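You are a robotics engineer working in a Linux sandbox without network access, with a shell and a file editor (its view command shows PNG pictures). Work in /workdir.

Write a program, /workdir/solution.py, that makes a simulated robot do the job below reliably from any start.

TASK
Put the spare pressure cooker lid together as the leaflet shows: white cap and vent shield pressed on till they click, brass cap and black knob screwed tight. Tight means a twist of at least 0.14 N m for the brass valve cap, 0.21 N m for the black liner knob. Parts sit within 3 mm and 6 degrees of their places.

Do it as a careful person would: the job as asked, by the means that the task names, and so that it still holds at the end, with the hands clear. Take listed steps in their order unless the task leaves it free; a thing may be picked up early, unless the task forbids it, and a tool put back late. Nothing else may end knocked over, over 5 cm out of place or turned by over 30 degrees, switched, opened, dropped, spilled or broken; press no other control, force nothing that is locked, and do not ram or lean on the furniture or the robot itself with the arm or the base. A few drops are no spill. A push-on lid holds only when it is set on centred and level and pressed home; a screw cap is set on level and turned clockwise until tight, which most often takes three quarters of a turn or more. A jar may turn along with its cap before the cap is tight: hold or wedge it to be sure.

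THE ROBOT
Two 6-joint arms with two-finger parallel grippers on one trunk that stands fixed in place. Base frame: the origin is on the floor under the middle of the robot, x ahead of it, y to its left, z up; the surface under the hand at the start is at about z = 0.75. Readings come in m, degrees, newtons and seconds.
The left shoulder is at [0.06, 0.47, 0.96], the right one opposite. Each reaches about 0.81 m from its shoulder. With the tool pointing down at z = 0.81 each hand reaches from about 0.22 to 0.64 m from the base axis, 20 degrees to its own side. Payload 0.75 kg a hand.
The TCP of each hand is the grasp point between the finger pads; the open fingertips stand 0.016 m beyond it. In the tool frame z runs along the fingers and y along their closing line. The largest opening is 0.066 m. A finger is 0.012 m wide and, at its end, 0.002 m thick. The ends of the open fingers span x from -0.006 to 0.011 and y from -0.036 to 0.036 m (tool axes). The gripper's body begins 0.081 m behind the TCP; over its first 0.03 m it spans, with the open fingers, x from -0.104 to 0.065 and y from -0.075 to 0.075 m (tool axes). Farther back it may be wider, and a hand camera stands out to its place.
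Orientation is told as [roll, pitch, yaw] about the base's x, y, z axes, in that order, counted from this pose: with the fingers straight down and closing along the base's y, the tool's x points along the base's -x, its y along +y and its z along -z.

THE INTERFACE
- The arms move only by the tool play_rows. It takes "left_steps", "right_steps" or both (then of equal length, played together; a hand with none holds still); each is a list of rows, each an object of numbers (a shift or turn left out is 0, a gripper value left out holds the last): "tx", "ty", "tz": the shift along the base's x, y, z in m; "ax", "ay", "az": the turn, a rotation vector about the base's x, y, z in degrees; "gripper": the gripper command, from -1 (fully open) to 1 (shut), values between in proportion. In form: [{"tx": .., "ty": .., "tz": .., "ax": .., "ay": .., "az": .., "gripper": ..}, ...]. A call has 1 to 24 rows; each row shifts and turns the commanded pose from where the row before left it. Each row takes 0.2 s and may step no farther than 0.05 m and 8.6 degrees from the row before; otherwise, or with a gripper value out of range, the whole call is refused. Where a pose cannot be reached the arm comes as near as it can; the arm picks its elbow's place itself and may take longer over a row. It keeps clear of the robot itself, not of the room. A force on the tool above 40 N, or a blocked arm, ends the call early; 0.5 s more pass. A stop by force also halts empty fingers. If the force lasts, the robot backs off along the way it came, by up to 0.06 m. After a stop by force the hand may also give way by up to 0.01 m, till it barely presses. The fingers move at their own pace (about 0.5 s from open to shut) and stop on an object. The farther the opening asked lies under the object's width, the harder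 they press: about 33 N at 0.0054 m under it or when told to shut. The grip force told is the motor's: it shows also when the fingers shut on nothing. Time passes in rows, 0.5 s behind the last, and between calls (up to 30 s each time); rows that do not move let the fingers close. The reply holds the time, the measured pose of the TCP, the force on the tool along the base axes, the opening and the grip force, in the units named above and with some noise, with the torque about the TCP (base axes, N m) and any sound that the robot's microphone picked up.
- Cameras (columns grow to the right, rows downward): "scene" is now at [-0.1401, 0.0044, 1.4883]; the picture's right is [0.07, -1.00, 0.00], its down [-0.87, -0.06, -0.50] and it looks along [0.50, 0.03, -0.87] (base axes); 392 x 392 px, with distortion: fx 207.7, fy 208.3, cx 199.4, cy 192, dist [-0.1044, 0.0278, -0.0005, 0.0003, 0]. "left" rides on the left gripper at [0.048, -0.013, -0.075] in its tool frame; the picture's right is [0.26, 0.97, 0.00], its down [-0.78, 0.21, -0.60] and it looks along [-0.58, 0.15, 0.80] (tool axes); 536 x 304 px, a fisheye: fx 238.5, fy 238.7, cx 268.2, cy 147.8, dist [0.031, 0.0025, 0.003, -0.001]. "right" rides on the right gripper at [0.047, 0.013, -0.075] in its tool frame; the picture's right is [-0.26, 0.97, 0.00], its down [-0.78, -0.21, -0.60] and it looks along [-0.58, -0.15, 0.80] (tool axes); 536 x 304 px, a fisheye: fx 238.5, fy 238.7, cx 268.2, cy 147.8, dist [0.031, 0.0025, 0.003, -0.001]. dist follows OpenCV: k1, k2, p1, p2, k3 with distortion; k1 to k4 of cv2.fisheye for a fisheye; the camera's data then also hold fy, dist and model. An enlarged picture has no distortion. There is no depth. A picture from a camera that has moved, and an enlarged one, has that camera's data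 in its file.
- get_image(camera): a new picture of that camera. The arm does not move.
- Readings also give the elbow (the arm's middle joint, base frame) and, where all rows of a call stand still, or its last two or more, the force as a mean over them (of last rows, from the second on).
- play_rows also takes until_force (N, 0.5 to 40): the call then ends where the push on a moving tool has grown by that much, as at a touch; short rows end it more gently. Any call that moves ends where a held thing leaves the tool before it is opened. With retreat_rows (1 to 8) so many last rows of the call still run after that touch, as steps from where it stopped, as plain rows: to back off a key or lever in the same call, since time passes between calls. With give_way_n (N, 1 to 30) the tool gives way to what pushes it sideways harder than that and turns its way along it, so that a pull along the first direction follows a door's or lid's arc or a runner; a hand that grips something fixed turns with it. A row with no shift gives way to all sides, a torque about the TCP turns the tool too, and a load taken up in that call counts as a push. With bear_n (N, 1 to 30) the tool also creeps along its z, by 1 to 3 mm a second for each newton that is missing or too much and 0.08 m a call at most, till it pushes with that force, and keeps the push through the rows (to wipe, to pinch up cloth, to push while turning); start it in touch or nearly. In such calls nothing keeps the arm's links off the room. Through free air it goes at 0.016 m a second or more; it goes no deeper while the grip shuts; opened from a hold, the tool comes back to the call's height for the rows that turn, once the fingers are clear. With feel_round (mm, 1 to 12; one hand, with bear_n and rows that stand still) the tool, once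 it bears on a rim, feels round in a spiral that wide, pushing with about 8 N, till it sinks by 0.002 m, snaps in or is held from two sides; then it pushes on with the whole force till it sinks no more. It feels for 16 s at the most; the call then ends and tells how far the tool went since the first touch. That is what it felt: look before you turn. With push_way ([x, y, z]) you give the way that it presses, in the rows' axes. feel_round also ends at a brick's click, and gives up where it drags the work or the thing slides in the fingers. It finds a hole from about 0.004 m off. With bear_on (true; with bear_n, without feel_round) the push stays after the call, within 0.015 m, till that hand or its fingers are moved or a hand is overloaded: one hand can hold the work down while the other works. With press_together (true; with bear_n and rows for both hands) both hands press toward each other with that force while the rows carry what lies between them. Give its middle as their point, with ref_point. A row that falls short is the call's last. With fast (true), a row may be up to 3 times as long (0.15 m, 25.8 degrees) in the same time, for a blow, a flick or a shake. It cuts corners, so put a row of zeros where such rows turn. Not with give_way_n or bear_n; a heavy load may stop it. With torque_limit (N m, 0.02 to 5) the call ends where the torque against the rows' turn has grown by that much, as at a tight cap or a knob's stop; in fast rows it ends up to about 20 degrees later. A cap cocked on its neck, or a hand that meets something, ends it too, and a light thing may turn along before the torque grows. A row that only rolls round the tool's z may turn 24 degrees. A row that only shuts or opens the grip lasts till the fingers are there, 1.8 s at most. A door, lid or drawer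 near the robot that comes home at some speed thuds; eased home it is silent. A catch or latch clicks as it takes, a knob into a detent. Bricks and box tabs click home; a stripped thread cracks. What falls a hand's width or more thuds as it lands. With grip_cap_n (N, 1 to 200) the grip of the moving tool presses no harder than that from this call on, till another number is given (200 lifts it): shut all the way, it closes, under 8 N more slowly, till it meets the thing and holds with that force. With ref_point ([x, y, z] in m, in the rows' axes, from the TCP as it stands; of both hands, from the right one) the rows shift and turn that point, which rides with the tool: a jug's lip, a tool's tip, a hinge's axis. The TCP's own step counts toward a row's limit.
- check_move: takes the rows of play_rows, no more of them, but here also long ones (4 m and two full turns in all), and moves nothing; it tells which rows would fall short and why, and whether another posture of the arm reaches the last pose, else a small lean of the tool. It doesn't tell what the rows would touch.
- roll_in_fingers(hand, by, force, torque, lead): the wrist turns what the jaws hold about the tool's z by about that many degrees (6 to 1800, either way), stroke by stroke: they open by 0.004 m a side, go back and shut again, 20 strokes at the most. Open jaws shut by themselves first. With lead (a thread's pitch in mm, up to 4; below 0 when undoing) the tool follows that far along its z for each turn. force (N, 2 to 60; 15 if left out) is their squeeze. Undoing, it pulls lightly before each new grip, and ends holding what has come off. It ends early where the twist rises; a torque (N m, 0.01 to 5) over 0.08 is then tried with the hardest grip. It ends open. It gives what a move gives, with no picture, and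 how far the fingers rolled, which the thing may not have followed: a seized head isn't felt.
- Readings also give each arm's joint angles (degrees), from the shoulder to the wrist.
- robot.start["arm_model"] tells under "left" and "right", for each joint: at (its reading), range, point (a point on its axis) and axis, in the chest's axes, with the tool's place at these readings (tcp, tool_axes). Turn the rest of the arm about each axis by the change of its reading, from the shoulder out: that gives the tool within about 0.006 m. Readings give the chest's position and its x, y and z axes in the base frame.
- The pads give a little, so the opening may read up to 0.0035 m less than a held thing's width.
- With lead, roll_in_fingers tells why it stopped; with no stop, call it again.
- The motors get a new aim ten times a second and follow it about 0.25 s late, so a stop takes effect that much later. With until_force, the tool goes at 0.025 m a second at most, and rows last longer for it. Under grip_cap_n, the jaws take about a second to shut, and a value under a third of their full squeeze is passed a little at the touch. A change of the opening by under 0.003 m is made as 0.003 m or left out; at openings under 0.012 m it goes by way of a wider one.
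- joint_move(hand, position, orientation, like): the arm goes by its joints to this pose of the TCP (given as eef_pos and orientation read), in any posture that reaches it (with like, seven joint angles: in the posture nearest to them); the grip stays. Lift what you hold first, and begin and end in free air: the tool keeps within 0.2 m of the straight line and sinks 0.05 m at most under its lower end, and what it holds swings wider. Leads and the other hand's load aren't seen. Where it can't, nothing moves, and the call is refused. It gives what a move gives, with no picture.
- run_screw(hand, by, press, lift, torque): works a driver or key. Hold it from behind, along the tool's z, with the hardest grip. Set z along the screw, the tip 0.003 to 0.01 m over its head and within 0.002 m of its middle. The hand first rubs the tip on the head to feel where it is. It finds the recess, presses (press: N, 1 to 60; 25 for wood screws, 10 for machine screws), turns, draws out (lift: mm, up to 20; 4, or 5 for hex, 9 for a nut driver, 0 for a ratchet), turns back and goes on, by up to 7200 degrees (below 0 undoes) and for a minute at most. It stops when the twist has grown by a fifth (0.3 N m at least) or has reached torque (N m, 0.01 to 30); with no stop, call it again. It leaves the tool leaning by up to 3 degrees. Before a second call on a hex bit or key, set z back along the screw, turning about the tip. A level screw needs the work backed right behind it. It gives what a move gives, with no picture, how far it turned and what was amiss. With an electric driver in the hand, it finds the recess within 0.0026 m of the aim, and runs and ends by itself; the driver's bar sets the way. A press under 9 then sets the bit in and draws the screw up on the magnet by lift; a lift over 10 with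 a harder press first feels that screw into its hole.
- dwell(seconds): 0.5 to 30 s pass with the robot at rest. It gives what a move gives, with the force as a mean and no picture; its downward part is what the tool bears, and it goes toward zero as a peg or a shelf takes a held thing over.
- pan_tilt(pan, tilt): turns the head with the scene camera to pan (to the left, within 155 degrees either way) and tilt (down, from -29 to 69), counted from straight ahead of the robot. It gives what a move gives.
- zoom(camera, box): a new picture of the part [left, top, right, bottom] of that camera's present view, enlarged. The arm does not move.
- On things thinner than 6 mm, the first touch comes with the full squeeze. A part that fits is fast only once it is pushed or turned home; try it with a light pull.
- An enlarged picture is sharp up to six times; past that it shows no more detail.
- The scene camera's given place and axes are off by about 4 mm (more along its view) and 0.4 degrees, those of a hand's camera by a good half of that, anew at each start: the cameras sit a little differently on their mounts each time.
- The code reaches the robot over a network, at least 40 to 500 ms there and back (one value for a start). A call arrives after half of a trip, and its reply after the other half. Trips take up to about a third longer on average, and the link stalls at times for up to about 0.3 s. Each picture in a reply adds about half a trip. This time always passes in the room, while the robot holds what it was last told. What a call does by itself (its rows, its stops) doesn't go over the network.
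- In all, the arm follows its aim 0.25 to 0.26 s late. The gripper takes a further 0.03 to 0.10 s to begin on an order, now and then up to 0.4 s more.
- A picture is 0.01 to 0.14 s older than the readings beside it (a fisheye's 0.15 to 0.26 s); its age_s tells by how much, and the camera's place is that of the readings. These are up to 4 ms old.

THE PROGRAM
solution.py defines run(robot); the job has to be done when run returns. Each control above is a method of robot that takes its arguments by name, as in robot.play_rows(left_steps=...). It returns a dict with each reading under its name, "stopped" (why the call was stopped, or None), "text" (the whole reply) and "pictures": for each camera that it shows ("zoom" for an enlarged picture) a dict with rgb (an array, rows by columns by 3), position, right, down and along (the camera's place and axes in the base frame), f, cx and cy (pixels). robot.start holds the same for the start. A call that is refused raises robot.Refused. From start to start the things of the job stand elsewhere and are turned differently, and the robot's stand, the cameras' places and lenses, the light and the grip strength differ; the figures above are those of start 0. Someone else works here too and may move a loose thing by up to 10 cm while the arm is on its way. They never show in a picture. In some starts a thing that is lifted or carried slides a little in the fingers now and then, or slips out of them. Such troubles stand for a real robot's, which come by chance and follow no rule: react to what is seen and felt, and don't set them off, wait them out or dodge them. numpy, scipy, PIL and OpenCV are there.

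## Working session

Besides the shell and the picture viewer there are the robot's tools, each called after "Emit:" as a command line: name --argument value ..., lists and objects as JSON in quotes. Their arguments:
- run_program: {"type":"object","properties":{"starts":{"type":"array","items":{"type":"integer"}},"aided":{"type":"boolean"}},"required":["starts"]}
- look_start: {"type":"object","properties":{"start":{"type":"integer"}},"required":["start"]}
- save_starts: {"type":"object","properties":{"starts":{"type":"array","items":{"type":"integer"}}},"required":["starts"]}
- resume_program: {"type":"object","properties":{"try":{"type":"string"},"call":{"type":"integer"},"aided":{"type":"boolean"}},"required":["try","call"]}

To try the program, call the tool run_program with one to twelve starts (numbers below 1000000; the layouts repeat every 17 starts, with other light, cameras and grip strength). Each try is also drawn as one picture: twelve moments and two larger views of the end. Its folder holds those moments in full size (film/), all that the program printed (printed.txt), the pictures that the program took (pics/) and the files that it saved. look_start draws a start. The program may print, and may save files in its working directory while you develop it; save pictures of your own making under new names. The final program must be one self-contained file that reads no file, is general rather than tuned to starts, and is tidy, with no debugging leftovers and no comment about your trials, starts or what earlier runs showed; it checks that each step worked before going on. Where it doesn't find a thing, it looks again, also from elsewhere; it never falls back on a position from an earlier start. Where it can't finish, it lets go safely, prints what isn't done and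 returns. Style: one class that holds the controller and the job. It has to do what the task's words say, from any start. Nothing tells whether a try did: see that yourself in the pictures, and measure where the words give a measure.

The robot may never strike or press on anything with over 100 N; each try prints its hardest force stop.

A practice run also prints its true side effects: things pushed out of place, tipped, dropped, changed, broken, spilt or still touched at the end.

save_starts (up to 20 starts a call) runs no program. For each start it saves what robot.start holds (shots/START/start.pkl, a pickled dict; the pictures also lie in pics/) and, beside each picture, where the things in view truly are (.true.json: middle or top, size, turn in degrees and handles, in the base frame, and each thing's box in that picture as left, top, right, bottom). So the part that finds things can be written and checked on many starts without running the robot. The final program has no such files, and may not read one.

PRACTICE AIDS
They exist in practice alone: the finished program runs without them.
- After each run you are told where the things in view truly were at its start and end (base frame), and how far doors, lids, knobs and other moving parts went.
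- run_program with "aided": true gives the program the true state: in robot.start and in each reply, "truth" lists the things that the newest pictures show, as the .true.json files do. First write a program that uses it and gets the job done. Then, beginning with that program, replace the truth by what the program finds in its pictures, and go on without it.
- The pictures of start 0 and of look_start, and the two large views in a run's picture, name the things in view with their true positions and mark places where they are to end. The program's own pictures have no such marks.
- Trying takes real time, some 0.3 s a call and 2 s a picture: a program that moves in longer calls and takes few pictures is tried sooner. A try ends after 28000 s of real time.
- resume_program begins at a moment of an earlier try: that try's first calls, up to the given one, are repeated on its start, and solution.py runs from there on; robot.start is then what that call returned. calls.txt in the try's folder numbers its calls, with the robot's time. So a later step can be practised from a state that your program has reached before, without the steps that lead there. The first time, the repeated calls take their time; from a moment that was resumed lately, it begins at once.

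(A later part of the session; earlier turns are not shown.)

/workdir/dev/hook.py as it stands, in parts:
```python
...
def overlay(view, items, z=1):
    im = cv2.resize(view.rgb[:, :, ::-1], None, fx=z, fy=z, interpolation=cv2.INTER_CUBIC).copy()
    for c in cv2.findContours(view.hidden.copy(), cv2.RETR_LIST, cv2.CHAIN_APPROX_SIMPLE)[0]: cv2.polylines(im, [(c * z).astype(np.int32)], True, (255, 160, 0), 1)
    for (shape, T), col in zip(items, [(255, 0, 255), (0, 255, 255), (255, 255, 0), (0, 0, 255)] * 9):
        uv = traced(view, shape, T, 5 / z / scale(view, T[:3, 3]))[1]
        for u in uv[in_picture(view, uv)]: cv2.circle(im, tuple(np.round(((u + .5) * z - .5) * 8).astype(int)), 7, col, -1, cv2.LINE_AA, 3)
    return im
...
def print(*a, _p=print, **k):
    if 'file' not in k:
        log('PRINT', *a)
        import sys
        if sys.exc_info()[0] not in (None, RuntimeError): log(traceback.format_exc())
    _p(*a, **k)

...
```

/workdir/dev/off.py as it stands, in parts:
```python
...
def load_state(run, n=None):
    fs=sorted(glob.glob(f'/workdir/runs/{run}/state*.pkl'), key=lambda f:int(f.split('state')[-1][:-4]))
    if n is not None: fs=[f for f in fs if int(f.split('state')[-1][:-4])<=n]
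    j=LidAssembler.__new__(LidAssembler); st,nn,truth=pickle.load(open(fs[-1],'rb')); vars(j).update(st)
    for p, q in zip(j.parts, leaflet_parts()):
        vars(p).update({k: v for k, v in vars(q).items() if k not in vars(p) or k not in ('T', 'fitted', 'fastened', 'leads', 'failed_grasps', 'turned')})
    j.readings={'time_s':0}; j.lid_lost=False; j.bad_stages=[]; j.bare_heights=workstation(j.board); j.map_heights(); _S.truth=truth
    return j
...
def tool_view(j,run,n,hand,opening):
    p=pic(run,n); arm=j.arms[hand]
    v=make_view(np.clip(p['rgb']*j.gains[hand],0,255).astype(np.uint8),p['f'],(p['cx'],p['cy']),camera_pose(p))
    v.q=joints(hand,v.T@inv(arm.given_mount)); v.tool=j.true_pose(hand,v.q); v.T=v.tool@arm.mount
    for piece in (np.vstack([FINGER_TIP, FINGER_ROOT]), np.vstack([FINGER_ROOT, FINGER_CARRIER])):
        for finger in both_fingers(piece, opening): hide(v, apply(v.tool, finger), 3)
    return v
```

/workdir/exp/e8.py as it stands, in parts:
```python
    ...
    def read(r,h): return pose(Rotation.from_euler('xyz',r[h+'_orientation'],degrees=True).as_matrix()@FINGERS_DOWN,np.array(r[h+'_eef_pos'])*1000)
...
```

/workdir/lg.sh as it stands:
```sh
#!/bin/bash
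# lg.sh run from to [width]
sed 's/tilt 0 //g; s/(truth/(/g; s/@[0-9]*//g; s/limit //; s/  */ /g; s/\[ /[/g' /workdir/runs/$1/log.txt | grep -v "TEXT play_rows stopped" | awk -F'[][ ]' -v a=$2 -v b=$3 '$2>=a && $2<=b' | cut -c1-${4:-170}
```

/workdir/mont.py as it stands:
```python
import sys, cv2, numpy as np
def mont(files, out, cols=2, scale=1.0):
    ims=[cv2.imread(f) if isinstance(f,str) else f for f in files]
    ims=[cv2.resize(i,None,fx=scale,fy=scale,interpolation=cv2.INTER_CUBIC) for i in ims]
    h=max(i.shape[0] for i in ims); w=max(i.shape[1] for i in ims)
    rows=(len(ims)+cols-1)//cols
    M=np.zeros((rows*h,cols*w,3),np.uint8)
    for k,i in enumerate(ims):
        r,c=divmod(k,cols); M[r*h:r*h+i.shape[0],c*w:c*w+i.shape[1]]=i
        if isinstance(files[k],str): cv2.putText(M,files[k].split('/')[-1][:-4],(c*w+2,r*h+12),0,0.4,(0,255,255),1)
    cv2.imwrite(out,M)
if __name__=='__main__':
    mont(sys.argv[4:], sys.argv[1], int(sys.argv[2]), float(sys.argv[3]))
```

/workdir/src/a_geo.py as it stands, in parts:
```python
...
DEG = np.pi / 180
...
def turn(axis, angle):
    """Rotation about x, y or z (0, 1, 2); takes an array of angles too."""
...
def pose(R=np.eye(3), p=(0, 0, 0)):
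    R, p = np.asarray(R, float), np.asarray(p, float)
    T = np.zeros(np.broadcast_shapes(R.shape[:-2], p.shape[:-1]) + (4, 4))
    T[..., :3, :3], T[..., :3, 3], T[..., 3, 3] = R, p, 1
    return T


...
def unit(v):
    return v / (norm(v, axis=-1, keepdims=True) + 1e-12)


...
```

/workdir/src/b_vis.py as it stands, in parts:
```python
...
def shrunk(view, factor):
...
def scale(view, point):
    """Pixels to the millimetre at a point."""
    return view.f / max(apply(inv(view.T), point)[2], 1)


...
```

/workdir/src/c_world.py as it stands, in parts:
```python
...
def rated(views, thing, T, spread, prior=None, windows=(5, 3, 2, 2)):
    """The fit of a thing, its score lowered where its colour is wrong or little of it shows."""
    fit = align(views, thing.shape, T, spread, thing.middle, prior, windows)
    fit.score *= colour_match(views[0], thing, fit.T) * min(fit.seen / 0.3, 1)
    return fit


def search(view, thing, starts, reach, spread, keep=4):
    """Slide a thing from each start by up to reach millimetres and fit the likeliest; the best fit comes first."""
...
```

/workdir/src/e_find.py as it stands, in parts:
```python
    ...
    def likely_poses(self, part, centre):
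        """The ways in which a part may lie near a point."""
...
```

Emit:
run_program --starts '[77,100,102,103,105,106,107,109,113,114,116,118]' --aided true

```text
start 77: the program ran to its end; ended at 1675 s after 825 calls; force stops 1, the hardest at 40 N; side effects: none; picture: runs/039_start77/film.png
truly, at the start (base frame, m): red float middle [0.355, 0.22, 0.762], turned -163.0 degrees; safety valve plunger middle [0.368, -0.183, 0.755], turned 87.0 degrees; blue sealing ring middle [0.558, 0.363, 0.772], turned -117.0 degrees; aluminum liner plate middle [0.608, -0.304, 0.771], turned 101.0 degrees; white float cap middle [0.401, 0.08, 0.769], turned 110.0 degrees; brass valve cap middle [0.356, 0.025, 0.764], turned 92.0 degrees; vent shield middle [0.357, -0.264, 0.762], turned -61.0 degrees; black liner knob middle [0.457, -0.167, 0.772], turned 141.0 degrees; spare cooker lid middle [0.538, 0.03, 0.797], turned -90.0 degrees; green prep board middle [0.563, 0.03, 0.762], turned -90.0 degrees
truly, at the end (base frame, m): red float middle [0.53, -0.011, 0.811], turned 88.0 degrees; safety valve plunger middle [0.461, 0.051, 0.811], turned -116.0 degrees; blue sealing ring middle [0.511, 0.041, 0.808], turned -92.0 degrees; aluminum liner plate middle [0.511, 0.041, 0.815], turned -102.0 degrees; white float cap middle [0.53, -0.011, 0.823], turned 38.0 degrees; brass valve cap middle [0.46, 0.051, 0.816], turned -87.0 degrees; vent shield middle [0.552, 0.076, 0.811], turned 25.0 degrees; black liner knob middle [0.511, 0.04, 0.834], turned 60.0 degrees; tray divider middle [0.373, 0.791, 0.788], turned -90.0 degrees; tray divider middle [0.338, 0.791, 0.788], turned -90.0 degrees
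The lid is put together.

start 100: the program ran to its end; ended at 1647 s after 880 calls; force stops 0; side effects: none; picture: runs/039_start100/film.png
truly, at the start (base frame, m): red float middle [0.374, -0.076, 0.762], turned 112.0 degrees; safety valve plunger middle [0.352, 0.006, 0.763], turned -178.0 degrees; blue sealing ring middle [0.608, 0.349, 0.772], turned -175.0 degrees; aluminum liner plate middle [0.576, -0.344, 0.771], turned 36.0 degrees; white float cap middle [0.453, 0.289, 0.769], turned 69.0 degrees; brass valve cap middle [0.36, -0.264, 0.763], turned -84.0 degrees; vent shield middle [0.427, -0.191, 0.774], turned -31.0 degrees; black liner knob middle [0.354, -0.187, 0.76], turned 62.0 degrees; spare cooker lid middle [0.538, 0.03, 0.797], turned -90.0 degrees; green prep board middle [0.563, 0.03, 0.762], turned -90.0 degrees
truly, at the end (base frame, m): red float middle [0.548, -0.002, 0.811], turned 161.0 degrees; safety valve plunger middle [0.47, 0.049, 0.811], turned 144.0 degrees; blue sealing ring middle [0.521, 0.045, 0.808], turned 121.0 degrees; aluminum liner plate middle [0.522, 0.045, 0.815], turned -93.0 degrees; white float cap middle [0.548, -0.002, 0.823], turned -26.0 degrees; brass valve cap middle [0.47, 0.049, 0.816], turned 88.0 degrees; vent shield middle [0.556, 0.087, 0.811], turned 45.0 degrees; black liner knob middle [0.521, 0.045, 0.834], turned 126.0 degrees; tray divider middle [0.373, 0.791, 0.788], turned -90.0 degrees; tray divider middle [0.338, 0.791, 0.788], turned -90.0 degrees
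The lid is put together.

start 102: the program ran to its end; ended at 1964 s after 894 calls; force stops 0; side effects: none; picture: runs/039_start102/film.png
truly, at the start (base frame, m): red float middle [0.37, 0.121, 0.762], turned -53.0 degrees; safety valve plunger middle [0.347, -0.219, 0.763], turned -154.0 degrees; blue sealing ring middle [0.603, 0.408, 0.772], turned 79.0 degrees; aluminum liner plate middle [0.648, -0.308, 0.771], turned -8.0 degrees; white float cap middle [0.395, 0.038, 0.769], turned 148.0 degrees; brass valve cap middle [0.456, -0.164, 0.776], turned 66.0 degrees; vent shield middle [0.347, -0.237, 0.762], turned 35.0 degrees; black liner knob middle [0.366, -0.382, 0.76], turned -46.0 degrees; spare cooker lid middle [0.538, 0.03, 0.797], turned -90.0 degrees; green prep board middle [0.563, 0.03, 0.762], turned -90.0 degrees
truly, at the end (base frame, m): red float middle [0.55, -0.007, 0.811], turned -62.0 degrees; safety valve plunger middle [0.47, 0.041, 0.811], turned -57.0 degrees; blue sealing ring middle [0.521, 0.04, 0.808], turned 9.0 degrees; aluminum liner plate middle [0.522, 0.04, 0.815], turned -91.0 degrees; white float cap middle [0.55, -0.007, 0.823], turned 167.0 degrees; brass valve cap middle [0.47, 0.041, 0.816], turned 18.0 degrees; vent shield middle [0.555, 0.083, 0.811], turned 6.0 degrees; black liner knob middle [0.522, 0.04, 0.834], turned -106.0 degrees; tray divider middle [0.373, 0.791, 0.788], turned -90.0 degrees; tray divider middle [0.338, 0.791, 0.788], turned -90.0 degrees
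plunger: the vent shield is no longer where it was
The lid is put together.

start 103: the program ran to its end; ended at 1435 s after 800 calls; force stops 0; side effects: none; picture: runs/039_start103/film.png
truly, at the start (base frame, m): red float middle [0.377, -0.099, 0.762], turned 85.0 degrees; safety valve plunger middle [0.381, -0.285, 0.763], turned -165.0 degrees; blue sealing ring middle [0.544, 0.285, 0.772], turned -171.0 degrees; aluminum liner plate middle [0.607, -0.395, 0.771], turned 14.0 degrees; white float cap middle [0.351, -0.028, 0.76], turned 63.0 degrees; brass valve cap middle [0.341, 0.013, 0.764], turned 46.0 degrees; vent shield middle [0.349, -0.231, 0.762], turned 52.0 degrees; black liner knob middle [0.414, -0.365, 0.772], turned -112.0 degrees; spare cooker lid middle [0.538, -0.07, 0.797], turned -90.0 degrees; green prep board middle [0.563, -0.07, 0.762], turned -90.0 degrees
truly, at the end (base frame, m): red float middle [0.55, -0.13, 0.811], turned 135.0 degrees; safety valve plunger middle [0.47, -0.082, 0.811], turned -57.0 degrees; blue sealing ring middle [0.521, -0.083, 0.808], turned -126.0 degrees; aluminum liner plate middle [0.521, -0.083, 0.815], turned -91.0 degrees; white float cap middle [0.55, -0.13, 0.823], turned 129.0 degrees; brass valve cap middle [0.47, -0.082, 0.816], turned 60.0 degrees; vent shield middle [0.555, -0.04, 0.811], turned -55.0 degrees; black liner knob middle [0.522, -0.083, 0.834], turned 147.0 degrees; tray divider middle [0.373, 0.691, 0.788], turned -90.0 degrees; tray divider middle [0.338, 0.691, 0.788], turned -90.0 degrees; linen tray middle [0.583, 0.691, 0.775], turned -90.0 degrees
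sealing ring: the left arm was stopped: stopped in row 7 (left hand): the held thing left the tool; the commanded pose is now the measured one
sealing ring: the left arm was stopped: stopped in row 7 (left hand): the held thing left the tool; the commanded pose is now the measured one
The lid is put together.

start 105: the program ran to its end; ended at 1538 s after 791 calls; force stops 0; side effects: none; picture: runs/039_start105/film.png
truly, at the start (base frame, m): red float middle [0.385, -0.194, 0.762], turned -102.0 degrees; safety valve plunger middle [0.389, -0.453, 0.755], turned -10.0 degrees; blue sealing ring middle [0.559, 0.216, 0.772], turned -4.0 degrees; aluminum liner plate middle [0.637, -0.375, 0.771], turned 123.0 degrees; white float cap middle [0.368, -0.035, 0.757], turned 120.0 degrees; brass valve cap middle [0.338, -0.221, 0.764], turned 54.0 degrees; vent shield middle [0.482, -0.277, 0.774], turned -9.0 degrees; black liner knob middle [0.353, -0.132, 0.76], turned -109.0 degrees; spare cooker lid middle [0.538, -0.02, 0.797], turned -90.0 degrees; green prep board middle [0.563, -0.02, 0.762], turned -90.0 degrees
truly, at the end (base frame, m): red float middle [0.548, -0.093, 0.811], turned -142.0 degrees; blue sealing ring middle [0.52, -0.045, 0.808], turned -5.0 degrees; aluminum liner plate middle [0.52, -0.045, 0.815], turned -93.0 degrees; white float cap middle [0.548, -0.093, 0.823], turned 154.0 degrees; brass valve cap middle [0.469, -0.042, 0.816], turned 145.0 degrees; vent shield middle [0.556, -0.004, 0.811], turned -54.0 degrees; black liner knob middle [0.521, -0.045, 0.834], turned -71.0 degrees; tray divider middle [0.373, 0.74, 0.788], turned -90.0 degrees; tray divider middle [0.338, 0.74, 0.788],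 turned -90.0 degrees; linen tray middle [0.583, 0.741, 0.775], turned -90.0 degrees
The lid is put together.

start 106: the program ran to its end; ended at 1779 s after 903 calls; force stops 0; side effects: none; picture: runs/039_start106/film.png
truly, at the start (base frame, m): red float middle [0.411, 0.046, 0.762], turned 73.0 degrees; safety valve plunger middle [0.413, -0.203, 0.763], turned 166.0 degrees; blue sealing ring middle [0.573, 0.381, 0.772], turned -168.0 degrees; aluminum liner plate middle [0.634, -0.225, 0.771], turned -103.0 degrees; white float cap middle [0.412, 0.142, 0.757], turned 62.0 degrees; brass valve cap middle [0.452, -0.33, 0.776], turned 103.0 degrees; vent shield middle [0.449, -0.239, 0.774], turned -102.0 degrees; black liner knob middle [0.412, -0.092, 0.76], turned -157.0 degrees; spare cooker lid middle [0.588, 0.08, 0.797], turned -90.0 degrees; green prep board middle [0.613, 0.08, 0.762], turned -90.0 degrees
truly, at the end (base frame, m): red float middle [0.592, 0.044, 0.811], turned 32.0 degrees; safety valve plunger middle [0.518, 0.101, 0.811], turned -122.0 degrees; blue sealing ring middle [0.57, 0.094, 0.808], turned -131.0 degrees; aluminum liner plate middle [0.569, 0.094, 0.815], turned -97.0 degrees; white float cap middle [0.592, 0.044, 0.824], turned -10.0 degrees; brass valve cap middle [0.517, 0.101, 0.816], turned 50.0 degrees; vent shield middle [0.607, 0.133, 0.811], turned -21.0 degrees; black liner knob middle [0.569, 0.094, 0.834], turned -171.0 degrees; tray divider middle [0.388, 0.841, 0.788], turned -90.0 degrees; tray divider middle [0.423, 0.841, 0.788], turned -90.0 degrees
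The lid is put together.

start 107: the program ran to its end; ended at 1377 s after 718 calls; force stops 0; side effects: none; picture: runs/039_start107/film.png
truly, at the start (base frame, m): red float middle [0.405, -0.042, 0.774], turned -33.0 degrees; safety valve plunger middle [0.365, -0.082, 0.763], turned -84.0 degrees; blue sealing ring middle [0.588, 0.21, 0.772], turned -90.0 degrees; aluminum liner plate middle [0.619, -0.306, 0.771], turned -74.0 degrees; white float cap middle [0.413, 0.113, 0.769], turned -38.0 degrees; brass valve cap middle [0.426, -0.312, 0.776], turned -112.0 degrees; vent shield middle [0.394, -0.185, 0.774], turned 161.0 degrees; black liner knob middle [0.335, -0.202, 0.76], turned 153.0 degrees; spare cooker lid middle [0.538, -0.07, 0.797], turned -90.0 degrees; green prep board middle [0.563, -0.07, 0.762], turned -90.0 degrees
truly, at the end (base frame, m): red float middle [0.544, -0.146, 0.811], turned -13.0 degrees; safety valve plunger middle [0.47, -0.087, 0.811], turned -41.0 degrees; blue sealing ring middle [0.52, -0.096, 0.808], turned -153.0 degrees; aluminum liner plate middle [0.521, -0.095, 0.815], turned -98.0 degrees; white float cap middle [0.544, -0.146, 0.823], turned -28.0 degrees; brass valve cap middle [0.47, -0.088, 0.816], turned -17.0 degrees; vent shield middle [0.56, -0.057, 0.811], turned 77.0 degrees; black liner knob middle [0.521, -0.096, 0.834], turned -165.0 degrees; tray divider middle [0.373, 0.691, 0.788], turned -90.0 degrees; tray divider middle [0.338, 0.691, 0.788], turned -90.0 degrees; linen tray middle [0.583, 0.691, 0.775], turned -90.0 degrees
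The lid is put together.

start 109: the program ran to its end; ended at 1696 s after 829 calls; force stops 0; side effects: none; picture: runs/039_start109/film.png
truly, at the start (base frame, m): red float middle [0.479, 0.032, 0.774], turned -16.0 degrees; blue sealing ring middle [0.611, 0.181, 0.772], turned 12.0 degrees; aluminum liner plate middle [0.628, -0.392, 0.771], turned -90.0 degrees; white float cap middle [0.345, -0.117, 0.76], turned -115.0 degrees; brass valve cap middle [0.4, -0.506, 0.776], turned 86.0 degrees; vent shield middle [0.353, -0.229, 0.762], turned -165.0 degrees; black liner knob middle [0.406, -0.366, 0.772], turned 168.0 degrees; spare cooker lid middle [0.538, -0.17, 0.797], turned -90.0 degrees; green prep board middle [0.563, -0.17, 0.762], turned -90.0 degrees
truly, at the end (base frame, m): red float middle [0.531, -0.233, 0.811], turned 15.0 degrees; blue sealing ring middle [0.517, -0.18, 0.808], turned -45.0 degrees; aluminum liner plate middle [0.517, -0.179, 0.815], turned -108.0 degrees; white float cap middle [0.531, -0.233, 0.823], turned -88.0 degrees; brass valve cap middle [0.468, -0.163, 0.816], turned -180.0 degrees; vent shield middle [0.562, -0.148, 0.811], turned -86.0 degrees; black liner knob middle [0.518, -0.18, 0.834], turned 52.0 degrees; tray divider middle [0.373, 0.591, 0.788], turned -90.0 degrees; tray divider middle [0.338, 0.591, 0.788], turned -90.0 degrees; linen tray middle [0.583, 0.591, 0.775], turned -90.0 degrees
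white cap: the fingers do not get round the white cap
The lid is put together.

start 113: the program ran to its end; ended at 1534 s after 836 calls; force stops 0; side effects: none; picture: runs/039_start113/film.png
truly, at the start (base frame, m): red float middle [0.435, 0.394, 0.774], turned 43.0 degrees; safety valve plunger middle [0.343, 0.138, 0.763], turned -131.0 degrees; blue sealing ring middle [0.605, 0.458, 0.772], turned -78.0 degrees; aluminum liner plate middle [0.611, -0.216, 0.771], turned -146.0 degrees; white float cap middle [0.347, 0.066, 0.757], turned 144.0 degrees; brass valve cap middle [0.429, -0.116, 0.776], turned -54.0 degrees; vent shield middle [0.334, -0.193, 0.762], turned 156.0 degrees; black liner knob middle [0.38, -0.264, 0.767], turned -164.0 degrees; spare cooker lid middle [0.538, 0.08, 0.797], turned -90.0 degrees; green prep board middle [0.563, 0.08, 0.762], turned -90.0 degrees
truly, at the end (base frame, m): red float middle [0.556, 0.048, 0.811], turned -56.0 degrees; safety valve plunger middle [0.473, 0.092, 0.811], turned 145.0 degrees; blue sealing ring middle [0.524, 0.094, 0.808], turned -153.0 degrees; aluminum liner plate middle [0.525, 0.093, 0.815], turned -87.0 degrees; white float cap middle [0.556, 0.048, 0.823], turned 91.0 degrees; brass valve cap middle [0.472, 0.092, 0.816], turned 13.0 degrees; vent shield middle [0.555, 0.138, 0.811], turned -175.0 degrees; black liner knob middle [0.524, 0.093, 0.834], turned -157.0 degrees; tray divider middle [0.373, 0.841, 0.788], turned -90.0 degrees; tray divider middle [0.338, 0.841, 0.788], turned -90.0 degrees
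vent shield: the vent shield is no longer where it was
The lid is put together.

start 114: the program ran to its end; ended at 1539 s after 833 calls; force stops 0; side effects: none; picture: runs/039_start114/film.png
truly, at the start (base frame, m): red float middle [0.438, 0.228, 0.774], turned -118.0 degrees; safety valve plunger middle [0.36, -0.093, 0.763], turned 53.0 degrees; blue sealing ring middle [0.581, 0.304, 0.772], turned -100.0 degrees; aluminum liner plate middle [0.569, -0.25, 0.771], turned -74.0 degrees; white float cap middle [0.36, 0.043, 0.757], turned -81.0 degrees; brass valve cap middle [0.35, -0.024, 0.764], turned 167.0 degrees; vent shield middle [0.352, -0.184, 0.762], turned 116.0 degrees; black liner knob middle [0.383, -0.367, 0.768], turned -44.0 degrees; spare cooker lid middle [0.538, -0.02, 0.797], turned -90.0 degrees; green prep board middle [0.563, -0.02, 0.762], turned -90.0 degrees
truly, at the end (base frame, m): red float middle [0.554, -0.078, 0.811], turned 60.0 degrees; safety valve plunger middle [0.471, -0.034, 0.811], turned 123.0 degrees; blue sealing ring middle [0.522, -0.034, 0.808], turned -166.0 degrees; aluminum liner plate middle [0.522, -0.032, 0.815], turned -88.0 degrees; white float cap middle [0.554, -0.078, 0.823], turned -59.0 degrees; brass valve cap middle [0.471, -0.035, 0.816], turned -155.0 degrees; vent shield middle [0.553, 0.012, 0.811], turned -168.0 degrees; black liner knob middle [0.523, -0.033, 0.834], turned 153.0 degrees; tray divider middle [0.373, 0.74, 0.788], turned -90.0 degrees; tray divider middle [0.338, 0.74, 0.788], turned -90.0 degrees; linen tray middle [0.583, 0.741, 0.775], turned -90.0 degrees
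red float: the red float is no longer where it was
The lid is put together.

start 116: the program ran to its end; ended at 1825 s after 1058 calls; force stops 0; side effects: none; picture: runs/039_start116/film.png
truly, at the start (base frame, m): red float middle [0.498, 0.072, 0.774], turned -84.0 degrees; safety valve plunger middle [0.369, -0.183, 0.763], turned 125.0 degrees; blue sealing ring middle [0.542, 0.258, 0.772], turned -107.0 degrees; aluminum liner plate middle [0.538, -0.342, 0.771], turned 171.0 degrees; white float cap middle [0.359, -0.14, 0.757], turned 75.0 degrees; brass valve cap middle [0.455, -0.528, 0.763], turned 9.0 degrees; vent shield middle [0.341, -0.236, 0.762], turned 59.0 degrees; black liner knob middle [0.36, -0.401, 0.76], turned -87.0 degrees; spare cooker lid middle [0.538, -0.07, 0.797], turned -90.0 degrees; green prep board middle [0.563, -0.07, 0.762], turned -90.0 degrees
truly, at the end (base frame, m): red float middle [0.555, -0.118, 0.811], turned 15.0 degrees; safety valve plunger middle [0.471, -0.078, 0.811], turned -165.0 degrees; blue sealing ring middle [0.522, -0.075, 0.808], turned -170.0 degrees; aluminum liner plate middle [0.523, -0.074, 0.815], turned -86.0 degrees; white float cap middle [0.555, -0.118, 0.823], turned -46.0 degrees; brass valve cap middle [0.47, -0.078, 0.816], turned 121.0 degrees; vent shield middle [0.551, -0.028, 0.811], turned -28.0 degrees; black liner knob middle [0.522, -0.074, 0.834], turned 32.0 degrees; tray divider middle [0.373, 0.691, 0.788], turned -90.0 degrees; tray divider middle [0.338, 0.691, 0.788], turned -90.0 degrees; linen tray middle [0.583, 0.691, 0.775], turned -90.0 degrees
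brass cap: the brass cap does not go into its seat
brass cap: the brass cap sits badly in the fingers
liner plate: the liner plate does not go into its seat
The lid is put together.

start 118: the program ran to its end; ended at 1451 s after 787 calls; force stops 0; side effects: none; picture: runs/039_start118/film.png
truly, at the start (base frame, m): red float middle [0.36, -0.053, 0.762], turned 103.0 degrees; safety valve plunger middle [0.386, -0.269, 0.763], turned 148.0 degrees; blue sealing ring middle [0.599, 0.295, 0.772], turned 93.0 degrees; aluminum liner plate middle [0.683, -0.389, 0.771], turned -173.0 degrees; white float cap middle [0.381, -0.017, 0.757], turned 171.0 degrees; brass valve cap middle [0.455, -0.372, 0.776], turned 113.0 degrees; vent shield middle [0.366, -0.317, 0.763], turned 86.0 degrees; black liner knob middle [0.435, -0.501, 0.767], turned 106.0 degrees; spare cooker lid middle [0.538, -0.07, 0.797], turned -90.0 degrees; green prep board middle [0.563, -0.07, 0.762], turned -90.0 degrees
truly, at the end (base frame, m): red float middle [0.56, -0.114, 0.811], turned 140.0 degrees; safety valve plunger middle [0.478, -0.067, 0.811], turned -105.0 degrees; blue sealing ring middle [0.531, -0.067, 0.808], turned 88.0 degrees; aluminum liner plate middle [0.53, -0.067, 0.815], turned -90.0 degrees; white float cap middle [0.56, -0.114, 0.823], turned -165.0 degrees; brass valve cap middle [0.478, -0.067, 0.816], turned -134.0 degrees; vent shield middle [0.562, -0.024, 0.811], turned -121.0 degrees; black liner knob middle [0.53, -0.068, 0.834], turned -146.0 degrees; tray divider middle [0.373, 0.691, 0.788], turned -90.0 degrees; tray divider middle [0.338, 0.691, 0.788], turned -90.0 degrees; linen tray middle [0.583, 0.691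, 0.775], turned -90.0 degrees
sealing ring: the sealing ring is no longer where it was
The lid is put together.
```

```bash
cd /workdir; for r in 105 109; do grep "SITS plunger\|SITS brass" runs/039_start$r/log.txt | sed 's/  */ /g' | cut -c1-200; done; n=$(grep "force on the tool" runs/039_start77/log.txt | head -1 | sed 's/\[\([0-9]*\) .*/\1/'); ./lg.sh 039_start77 $((n-42)) $((n+8)) 150 | grep -v "stops so far"; for r in runs/039_start*; do echo -n "$r "; awk '/FITTED brass cap/{on=1} /FITTED vent shield/{on=0} on&&/heard/{h=1} on&&h==1&&/lower to/{print $0; h=2} END{if(h!=2)print ""}' $r/log.txt | sed 's/  */ /g; s/\[ /[/g; s/\[[0-9]* [0-9]*s\] lower to//' | cut -c1-170; done
```

```text
[216 422s] SITS plunger -0.3 score 0.50 col 1.00 [ 0.1 -0.3 -0.3 0.2 0.5 0. ] (truth [486. -20. 811.] tilt 0 yaw 43.0 @216) (truth [538. -20. 797.] tilt 0 yaw -90.0 @216)
[363 705s] SITS brass cap -0.1 score 0.73 col 1.00 [-0.7 -0.2 -0.1 0.7 -0.4 0. ] (truth [472. -32. 816.] tilt 0 yaw 154.0 @363) (truth [524. -26. 797.] tilt 0 yaw -84.0 @363)
[255 503s] SITS plunger -0.1 score 0.62 col 1.00 [ 0.3 0.1 -0.1 -0.2 0.7 -0. ] (truth [ 489. -171. 811.] tilt 0 yaw 0.0 @255) (truth [ 541. -176. 797.] tilt 0 yaw -96.0 @255)
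[399 804s] SITS brass cap -0.6 score 0.72 col 1.00 [ 0.1 0.3 -0.6 -0.2 0. -0. ] (truth [ 474. -168. 816.] tilt 0 yaw -170.0 @399) (truth [ 525. -176. 797.] tilt 0 yaw -99.0 @399)
[136 278s] lidfit 0.64 [0.06 -0.07 0.42 0.01 -0.03 -0. ]
[140 285s] settle 4x [0.04 -0.18 -0.3 0.34 -0.1 0.02]
[141 287s] lower to 5.5 push 0 -> 7.4 [1.4 -0.2 7.4 -0.5 -0.1 0.2] F [-5.1 7.1 1.6] M [-0.12 -0.13 -0.02]
[142 288s] lower to 3.0 push 0 -> 3.6 [0.3 0.2 3.6 0.1 -0. -0. ] F [-9.1 8.6 0.7] M [-0.14 -0.05 0.02]
[143 290s] lower to 0.5 push 0 -> 0.1 [-0.2 -0.5 0.1 -0.1 0. 0.1] F [-2.7 2.9 1. ] M [-0.15 -0.1 -0.01]
[144 292s] lower to -2.0 push 0 -> -1.3 [0.1 -0.2 -1.3 -0. -0.3 0. ] F [-9.3 9.1 3. ] M [-0.13 -0.09 0. ]
[145 293s] lower to -4.5 push 0 -> -1.3 [0.2 -0. -1.3 0.1 -0.3 0. ] F [-11. 10.7 2.3] M [-0.07 -0.14 -0.04]
[146 295s] lower to 0.0 push 4 -> -0.4 [-0.4 0.4 -0.4 0.1 0. 0.1] F [0.5 -0.4 6.2] M [-0.18 -0.1 -0.01]
[147 296s] lower to 0.0 push 6 -> -0.3 [-1.2 1.1 -0.3 0.4 0.3 0.1] F [3.9 -3.1 6.5] M [0.14 0.14 -0.01]
[148 298s] lower to 0.0 push 8 -> -0.2 [-2.1 2.2 -0.2 0.8 0.5 -0. ] F [-5.8 5.7 6.3] M [-0.18 -0.15 -0.01]
[149 300s] lower to 0.0 push 10 -> -0.4 [-2.8 2.8 -0.4 0.8 0.6 0.3] F [-8.1 7.4 8.3] M [-0.13 -0.09 -0.01]
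[150 301s] TEXT play_rows heard: snap
[150 301s] lower to 0.0 push 12 -> -1.2 [-3. 3.1 -1.2 1. 0.7 -0. ] F [-1.7 2.9 11. ] M [0.05 -0.03 -0.01]
[151 303s] lower to 0.0 push 0 -> 0.4 [0.1 -0.1 0.4 0.1 -0.2 -0.1] F [-4.2 4.7 1.3] M [-0.11 0. 0.03]
[152 304s] fingers 36.5 -> 36.4 F 0.2
[152 304s] released ( [568. -16. 823.] yaw 53.0 )
[154 307s] lidfit 0.71 [-0.19 0.12 -0.14 0.04 0.19 0.03]
[154 307s] SITS white cap 0.2 score 0.75 col 1.00 [-0.1 -0.1 0.2 -0.1 -0.1 0. ] ( [568. -16. 823.] yaw 53.0 ) ( [538. 30. 797.] yaw -90.0 )
[154 307s] FITTED white cap real 387
[159 323s] board [561.3 37.7 761.9] lean 0.0 az -16 yaw 0.3
[159 323s] inspect plunger True [365.6 -180. 756.3] lean 90.0 ( [368. -183. 755.] tilt 90 yaw 87.0 )
[159 323s] PLAN plunger right last pitch 60 q pick [58. 28. 121. -61. 30. -66.] put [62. 51. 74. -84. 39. 110.] [482.6 33.4 798.3] lean 0.1 az -152 ya
[160 326s] fingers 26.0 -> 26.0 F 0.1
[165 341s] loose 0.70 [-0.93 1.13 -1.12 -0.03 -0.58 -0.1 ]
[167 344s] loose 0.62 [-0.62 0.04 -0.78 -0.04 -0.81 -0.12]
[168 346s] settle 1x [0.31 -1.4 0.1 0.03 -0.28 -0.08]
[177 360s] settle 8x [0.03 -1.78 -1.5 -0.12 0.14 0.06]
[178 362s] STOPPED play_rows stopped in row 1 (right hand): the force on the tool passed its at 40 N (the readings are from after the stop); the comma
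[178 362s] fingers 0.0 -> 8.8 F 32.6
[180 364s] held 0.72 [2.38 -0.1 -0.06 -0.77 1.54 1.61]
[184 374s] held 0.73 [0.19 -0.06 0.47 0.14 -0.74 -0.17]
[185 374s] lidfit 0.50 [0.63 -0.19 0.95 -0.31 0.31 -0.39]
[186 377s] settle 0x [0.16 -0.44 -0.15 -0.23 0.06 0.12]
runs/039_start100  0.0 push 14 -> -0.8 [-2.2 2.2 -0.8 0.5 0.9 -0.2] F [-5.4 4.5 13.8] M [-0.15 -0.35 -0.07]
runs/039_start102  0.0 push 12 -> -1.1 [-1.9 2.5 -1.1 2.7 -1.6 -2. ] F [0.1 -1.6 11.2] M [-0.33 0.16 -0.13]
runs/039_start103  0.0 push 14 -> -1.6 [-4.9 -1.3 -1.6 0.7 1.4 -0.5] F [6.8 5.9 15.6] M [-0.23 0.18 0. ]
runs/039_start105  0.0 push 14 -> -1.8 [-3.2 -4.3 -1.8 -0.6 1.3 -0.6] F [0.4 -0.6 17.1] M [-0.15 0.08 -0.04]
runs/039_start106  0.0 push 16 -> -1.7 [-2.5 1.8 -1.7 0.9 0.7 -0.5] F [2.3 -2.3 19.9] M [0.14 0.17 -0.02]
runs/039_start107  0.0 push 16 -> -1.5 [-2.6 -3.2 -1.5 -1. 0.6 0.3] F [-1.4 -1.6 17.3] M [-0.07 -0.09 0. ]
runs/039_start109  0.0 push 16 -> -1.1 [-3.6 -1.8 -1.1 -0.7 1. -0. ] F [-2.3 0.2 19.4] M [0.04 0.21 -0.02]
runs/039_start113  0.0 push 16 -> -1.4 [-2.1 3.1 -1.4 0.9 0.3 -0.6] F [0.6 0.4 19.2] M [0.1 0.12 -0.06]
runs/039_start114  0.0 push 14 -> -1.0 [-3.4 -2.6 -1. -0.6 0.8 -0.4] F [-4.4 -3.6 17.3] M [0.08 0.12 -0.06]
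runs/039_start116  0.0 push 14 -> -1.7 [-3.1 -1.9 -1.7 -0.5 1. -0.3] F [5. 4.3 16.7] M [-0.05 0.16 -0.06]
runs/039_start118  0.0 push 12 -> -1.4 [-0.8 2. -1.4 2.3 -1.4 -1.2] F [-2.4 -0.1 13. ] M [-0.24 -0.07 0.13]
runs/039_start77  0.0 push 16 -> -1.7 [-2.9 3. -1.7 1.1 0.3 -0.7] F [-2.3 2.3 17.1] M [-0.18 -0.14 0.02]
```

```bash
cd /workdir; grep -n PRINT runs/039_start{103,109,116,102}/log.txt | cut -c1-120; n=$(grep "does not go into" runs/039_start116/log.txt | head -1 | sed 's/\[\([0-9]*\) .*/\1/'); ./lg.sh 039_start116 $((n-85)) $((n+50)) 150 | cut -c1-135
```

```text
runs/039_start103/log.txt:289:[462 792s] PRINT sealing ring: the left arm was stopped: stopped in row 7 (left hand): the
runs/039_start103/log.txt:303:[480 820s] PRINT sealing ring: the left arm was stopped: stopped in row 7 (left hand): the
runs/039_start103/log.txt:537:[800 1435s] PRINT The lid is put together.
runs/039_start109/log.txt:72:[182 378s] PRINT white cap: the fingers do not get round the white cap
runs/039_start109/log.txt:542:[829 1696s] PRINT The lid is put together.
runs/039_start116/log.txt:172:[377 647s] PRINT brass cap: the brass cap does not go into its seat
runs/039_start116/log.txt:175:[383 656s] PRINT brass cap: the brass cap sits badly in the fingers
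runs/039_start116/log.txt:414:[762 1266s] PRINT liner plate: the liner plate does not go into its seat
runs/039_start116/log.txt:627:[1058 1825s] PRINT The lid is put together.
runs/039_start102/log.txt:90:[197 439s] PRINT plunger: the vent shield is no longer where it was
runs/039_start102/log.txt:570:[894 1964s] PRINT The lid is put together.
[293 528s] held 0.72 [-0.51 -0.08 -0.15 -0.06 -0.81 0.1 ]
[297 536s] held 0.75 [0.07 0.01 -0.07 0.03 0.08 -0.04]
[298 536s] lidfit 0.57 [-0.73 0.38 -0.72 0.1 0.35 -0.08]
[299 538s] settle 0x [-0.08 -0.21 0.44 -0.27 0.04 0.2 ]
[300 538s] held 0.73 [0.03 0.01 -0.1 0.01 0.02 -0.02]
[301 538s] lidfit 0.57 [-0.1 0.21 -0.09 0.01 0.03 0.05]
[310 552s] settle 8x [-4.16 -3.54 -13.44 -0.54 1.37 -0.49]
[311 554s] lower to 2.5 push 0 -> 19.0 [4.5 3.8 19. 0.9 -1.4 0.3] F [-1.6 -5.4 18.9] M [-0.01 -0.01 0.17]
[313 556s] held 0.65 [-0.38 0. -0.4 0.58 9. -1.1 ]
[314 556s] lidfit 0.53 [0.37 0.05 -0.2 -0. 0.03 -0.04]
[323 570s] settle 8x [-3.87 -3.92 -13.94 -1.19 1.55 -0.28]
[324 571s] lower to 2.5 push 0 -> 19.1 [4.3 4.5 19.1 0.3 -1.5 0.8] F [-4.1 -4.7 18.4] M [-0.19 -0.3 -0.08]
[326 573s] held 0.61 [-0.64 0. -0.14 0.03 7.16 -0.03]
[327 573s] lidfit 0.50 [0.07 -0.06 -0.06 -0.04 0.02 -0.11]
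[336 587s] settle 8x [-2.81 -4.34 -14.15 -0.99 1.33 -0.71]
[337 588s] lower to 2.5 push 0 -> 19.5 [2.9 4.3 19.5 0.8 -1.3 0.7] F [0. -0.5 18.4] M [-0.03 -0.19 -0.17]
[339 591s] held 0.40 [-1.49 -0.05 0.38 0.03 0.99 -0.06]
[340 591s] lidfit 0.47 [0.26 0.1 -0.1 0.04 -0.05 0.02]
[349 606s] settle 8x [-4.37 -3.37 -14.59 -0.73 1.52 -0.46]
[350 608s] lower to 2.5 push 0 -> 19.9 [4.5 3.6 19.9 0.7 -1.7 0.5] F [-0.8 -4.9 19.8] M [-0.02 -0.03 0.24]
[352 610s] held 0.40 [-2.54 0.2 -3.53 0.3 -18.66 -0.55]
[353 610s] lidfit 0.51 [-0.23 -0.3 -0.06 -0.06 0.03 -0.04]
[362 626s] settle 8x [-9.01 -0.67 -16.9 -1.16 1.82 -0.1 ]
[363 627s] lower to 2.5 push 0 -> 21.9 [9.1 0.1 21.9 0.7 -1.8 0.3] F [2.3 -2.2 17.5] M [0.06 -0.08 0.2 ]
[365 630s] held 0.26 [1.8 0.01 2.54 -1.37 -9.44 1.3 ]
[366 630s] lidfit 0.52 [-1.23 0.11 0.26 0.03 -0.01 0.08]
[375 644s] settle 8x [-12.33 8.11 -7.7 -0.65 1.11 1.44]
[376 646s] lower to 2.5 push 0 -> 12.4 [13.4 -8.1 12.4 0.7 -1.4 -1.5] F [9.9 4.4 10.6] M [-0.01 -0.01 -0.31]
[377 647s] PRINT brass cap: the brass cap does not go into its seat
[377 647s] RECOVER
[383 656s] held 0.30 [0.69 0.39 -4.23 0.73 9.54 -1.02]
[383 656s] PRINT brass cap: the brass cap sits badly in the fingers
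[383 656s] RECOVER
[390 672s] held 0.36 [-0.09 0.37 -2.86 1.71 -11.37 -0.73]
[393 678s] held 0.36 [0.12 0.08 -0.03 0.63 0.45 -0.42]
[402 692s] settle 8x [-1.27 -2.49 -4.48 -0.57 0.01 0.33]
[403 694s] lower to 0.0 push 0 -> 7.5 [1.3 2.7 7.5 0.7 -0. -0.1] F [-3.5 -5. 16.5] M [0. -0.21 -0.06]
[404 695s] lower to -2.0 push 0 -> 7.2 [1.3 3.3 7.2 0.9 -0.2 0.2] F [1.3 -0.3 15.3] M [-0.07 -0.06 -0.02]
[405 696s] fingers 43.0 -> 42.9 F 0.0
[405 696s] released ( [261. 8. 763.] tilt 90 yaw 30.0 )
[409 706s] board [558.2 -64.8 762. ] lean 0.0 az 165 yaw 0.3
[409 706s] inspect brass cap True [258. 11.3 758.8] lean 88.3 ( [261. 8. 763.] tilt 90 yaw 30.0 )
[409 706s] PLAN brass cap right last pitch 55 q pick [56. 41. 93. 49. 41. 79.] put [58. 42. 88. -77. 45. 115.] [478.8 -66.1 806.2] lean
[410 708s] fingers 43.0 -> 43.2 F 0.0
[414 717s] loose 0.68 [-1.16 -1.44 5.01 1.39 0.84 1.08]
[416 718s] loose 0.68 [-0.05 -0.13 -0.11 0.22 0.13 0.05]
[417 720s] settle 1x [-0.07 -0.16 -0.7 -0.38 -0.07 -0.14]
[420 725s] settle 2x [0.07 -0.08 -0.22 0.23 -0.06 -0.17]
[421 726s] fingers 0.0 -> 25.7 F 32.5
[423 728s] held 0.73 [-0.62 -0.09 0.4 -0.18 0.31 0.27]
[427 736s] held 0.73 [-0.12 0.03 0.14 -0.02 -0.07 0.02]
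```

```bash
cd /workdir; ./lg.sh 039_start116 225 294 200 | grep "PLAN\|inspect\|released\|SITS\|FITTED"; ./lg.sh 039_start116 428 445 150; python3 mont.py tmp/m.png 3 0.8 runs/039_start116/v0300_held.jpg runs/039_start116/v0301_lid.jpg runs/039_start116/v0314_lid.jpg runs/039_start116/v0285*.jpg runs/039_start116/v0293_held.jpg; ls runs/039_start116/v02[6-9]*
```

```text
[237 440s] released ( [568. -116. 823.] yaw -45.0 )
[239 442s] SITS white cap 0.1 score 0.83 col 1.00 [0. -0.1 0.1 0. 0.1 0. ] ( [568. -116. 823.] yaw -45.0 ) ( [538. -70. 797.] yaw -90.0 )
[239 442s] FITTED white cap real 560
[242 451s] inspect plunger True [364.2 -179.7 763.7] lean 0.6 ( [369. -183. 763.] yaw 125.0 )
[242 451s] PLAN plunger right last pitch 20 q pick [53. 31. 104. -27. 48. 109.] put [44. 41. 74. 0. 45. -2.] [480.9 -67.1 797.5] lean 0.5 az 122 yaw 82.8
[275 493s] released ( [486. -70. 811.] yaw -150.0 )
[277 495s] SITS plunger 0.3 score 0.70 col 1.00 [0. 0.1 0.3 -0.2 0.3 -0. ] ( [486. -70. 811.] yaw -150.0 ) ( [538. -70. 797.] yaw -90.0 )
[277 495s] FITTED plunger real 644
[280 504s] inspect brass cap True [453.2 -521.5 764.5] lean 90.5 ( [455. -528. 763.] tilt 90 yaw 9.0 )
[280 504s] PLAN brass cap right last pitch 55 q pick [11. 32. 114. -51. 49. -49.] put [58. 42. 89. -78. 45. 115.] [480.4 -66.7 806.8] lean 0.3 az 109 yaw 0.5
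[428 736s] lidfit 0.59 [-1.02 0.39 0.21 0.05 0.04 0.38]
[429 738s] settle 0x [0.04 0.61 0.33 -0.01 -0.15 0.46]
[430 738s] held 0.72 [0.02 -0. -0.03 0. 0.02 -0. ]
[431 738s] lidfit 0.56 [-0.01 -0.19 0.04 -0.03 -0.02 -0.01]
[434 744s] settle 2x [0.06 -0.05 -0.13 -0.05 -0.04 0.36]
[435 746s] lower to 2.5 push 0 -> 3.4 [-0.2 -0.5 3.4 0. -0.2 -0.1] F [1.4 0.4 3.4] M [0. -0.01 -0.16]
[436 747s] lower to 0.0 push 0 -> 0.7 [0.4 -0.4 0.7 0.1 -0.5 -0.1] F [0.5 1.4 2.8] M [0.02 0.08 -0.16]
[437 748s] lower to -2.5 push 0 -> 0.6 [0.6 -0.3 0.6 0. -0.4 -0.1] F [-6.5 -9.9 7.1] M [0.07 0.07 0.15]
[438 750s] lower to -5.0 push 0 -> 0.6 [0.7 -0.2 0.6 0.1 -0.4 -0.2] F [-6.1 -8.8 8.2] M [0.02 0.2 0.03]
[439 751s] lower to 0.0 push 5 -> -0.1 [-0.3 -0. -0.1 0.4 0.4 -0.5] F [0.4 0. 7.2] M [-0.22 -0.39 -0.14]
[440 754s] TWIST 28 False push 5 total 27 F [-1.1 -6.1 7.6] M [-0.11 -0.17 0.23] q [61. 55. 61. -57. 72. 108.] ( [483. -70. 821.] yaw 90.0 ) ( [535. -
[441 756s] lower to 0.0 push 0 -> 0.1 [0.3 0.1 0.1 -0.3 -0.3 0.1] F [1. 6.2 5.5] M [-0.13 0.17 -0.32]
[442 756s] fingers 43.0 -> 42.9 F 0.1
[444 760s] fingers 43.0 -> 42.9 F 0.0
runs/039_start116/v0261_held.jpg
runs/039_start116/v0262_lid.jpg
runs/039_start116/v0277_lid.jpg
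runs/039_start116/v0277_sits.jpg
runs/039_start116/v0280_insp.jpg
runs/039_start116/v0285_loose.jpg
runs/039_start116/v0287_loose.jpg
runs/039_start116/v0293_held.jpg
runs/039_start116/v0297_held.jpg
runs/039_start116/v0298_lid.jpg
```

View /workdir/tmp/m.png

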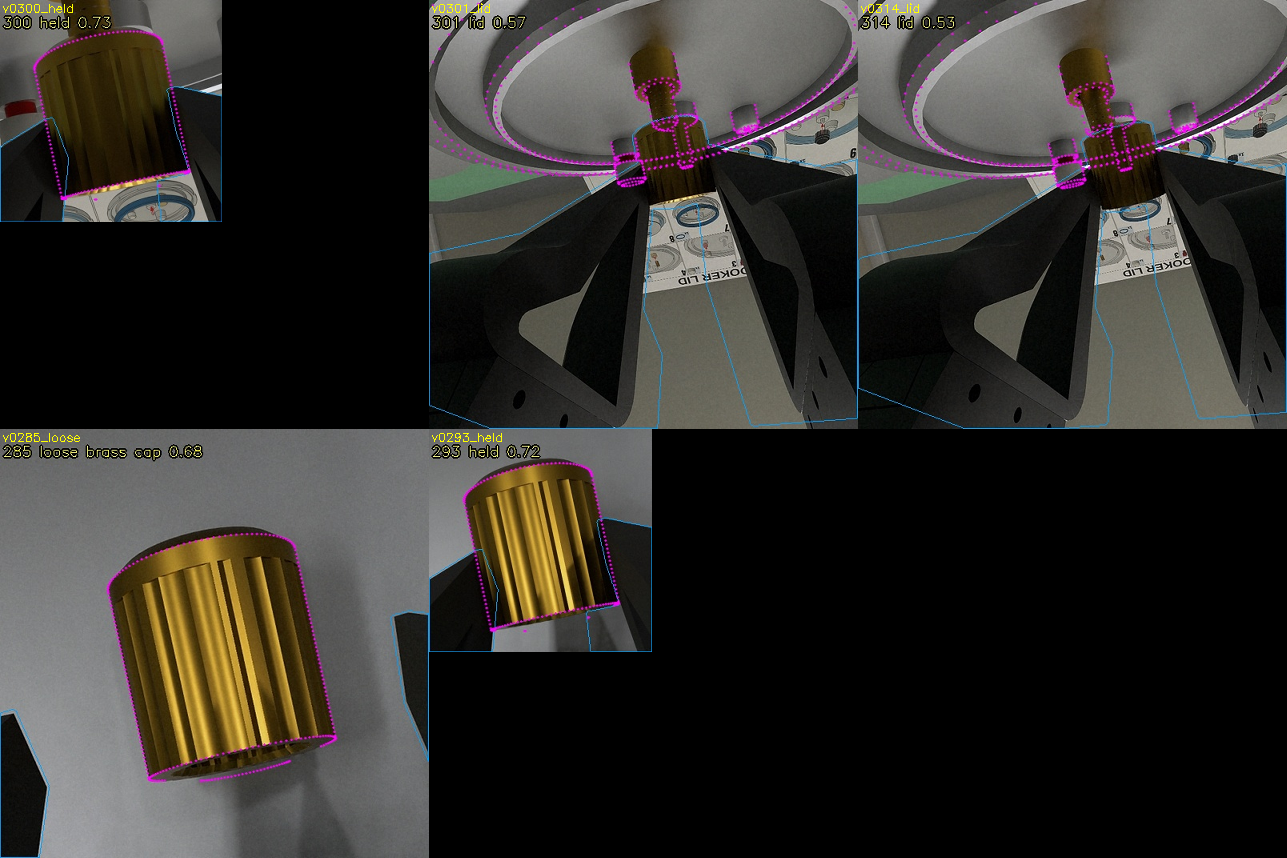

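```bash
cd /workdir; cat > tmp/t_flip.py <<'EOF'
exec(open('/workdir/dev/off.py').read())
run='039_start116'
j=load_state(run,277); pp=j.parts[3]
ims=[]
for n,op in ((280,26),(285,43),(287,43)):
    v=tool_view(j,run,n,'right',op)
    c=np.array([453.2,-521.5,764.5])
    fits=search(v,pp,j.likely_poses(pp,c),22,[20,20,4,6*DEG,6*DEG,10*DEG],6)
    print(n,[(round(f.score,2),f.T[:3,2].round(1)) for f in fits])
    b=fits[0]; F=b.T@pose(turn(0,np.pi),2*pp.middle)
    f2=rated([shrunk(v,5/scale(v,c))],pp,F,[4,4,3,6*DEG,6*DEG,5*DEG],windows=(9,6,4,2,2))
    print('flipped',round(f2.score,2), 'view dir . axis', round(unit(v.T[:3,3]-c)@b.T[:3,2],2))
    ims+= [overlay(v,[(pp.shape,b.T)]),overlay(v,[(pp.shape,f2.T)])]
mont([cv2.resize(i,(420,420)) for i in ims[::2]+ims[1::2]],'/workdir/tmp/m.png',3,1)
EOF
cd tmp; python3 t_flip.py
```

```text
280 [(np.float64(0.64), array([-0.2,  1. , -0. ])), (np.float64(0.55), array([ 0.2, -1. , -0. ])), (np.float64(0.36), array([-0.1, -0. ,  1. ])), (np.float64(0.28), array([-0. , -0.4,  0.9])), (np.float64(0.13), array([-0. ,  0.5,  0.9])), (np.float64(0.11), array([ 0. , -0.4, -0.9]))]
flipped 0.33 view dir . axis 0.6
285 [(np.float64(0.68), array([-0.2,  1. , -0. ])), (np.float64(0.66), array([ 0.2, -1. ,  0. ])), (np.float64(0.44), array([-0. ,  0.1,  1. ])), (np.float64(0.32), array([ 0.1, -0.5,  0.9])), (np.float64(0.26), array([-0.3,  0.4,  0.9])), (np.float64(0.22), array([ 0.3, -0.4, -0.9]))]
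flipped 0.49 view dir . axis 0.19
287 [(np.float64(0.71), array([-0.2,  1. , -0. ])), (np.float64(0.67), array([ 0.2, -1. ,  0. ])), (np.float64(0.42), array([-0.3,  0.4,  0.9])), (np.float64(0.4), array([ 0.3, -0.3, -0.9])), (np.float64(0.33), array([-0. ,  0.1,  1. ])), (np.float64(0.31), array([ 0.1, -0.5,  0.9]))]
flipped 0.47 view dir . axis 0.17
```

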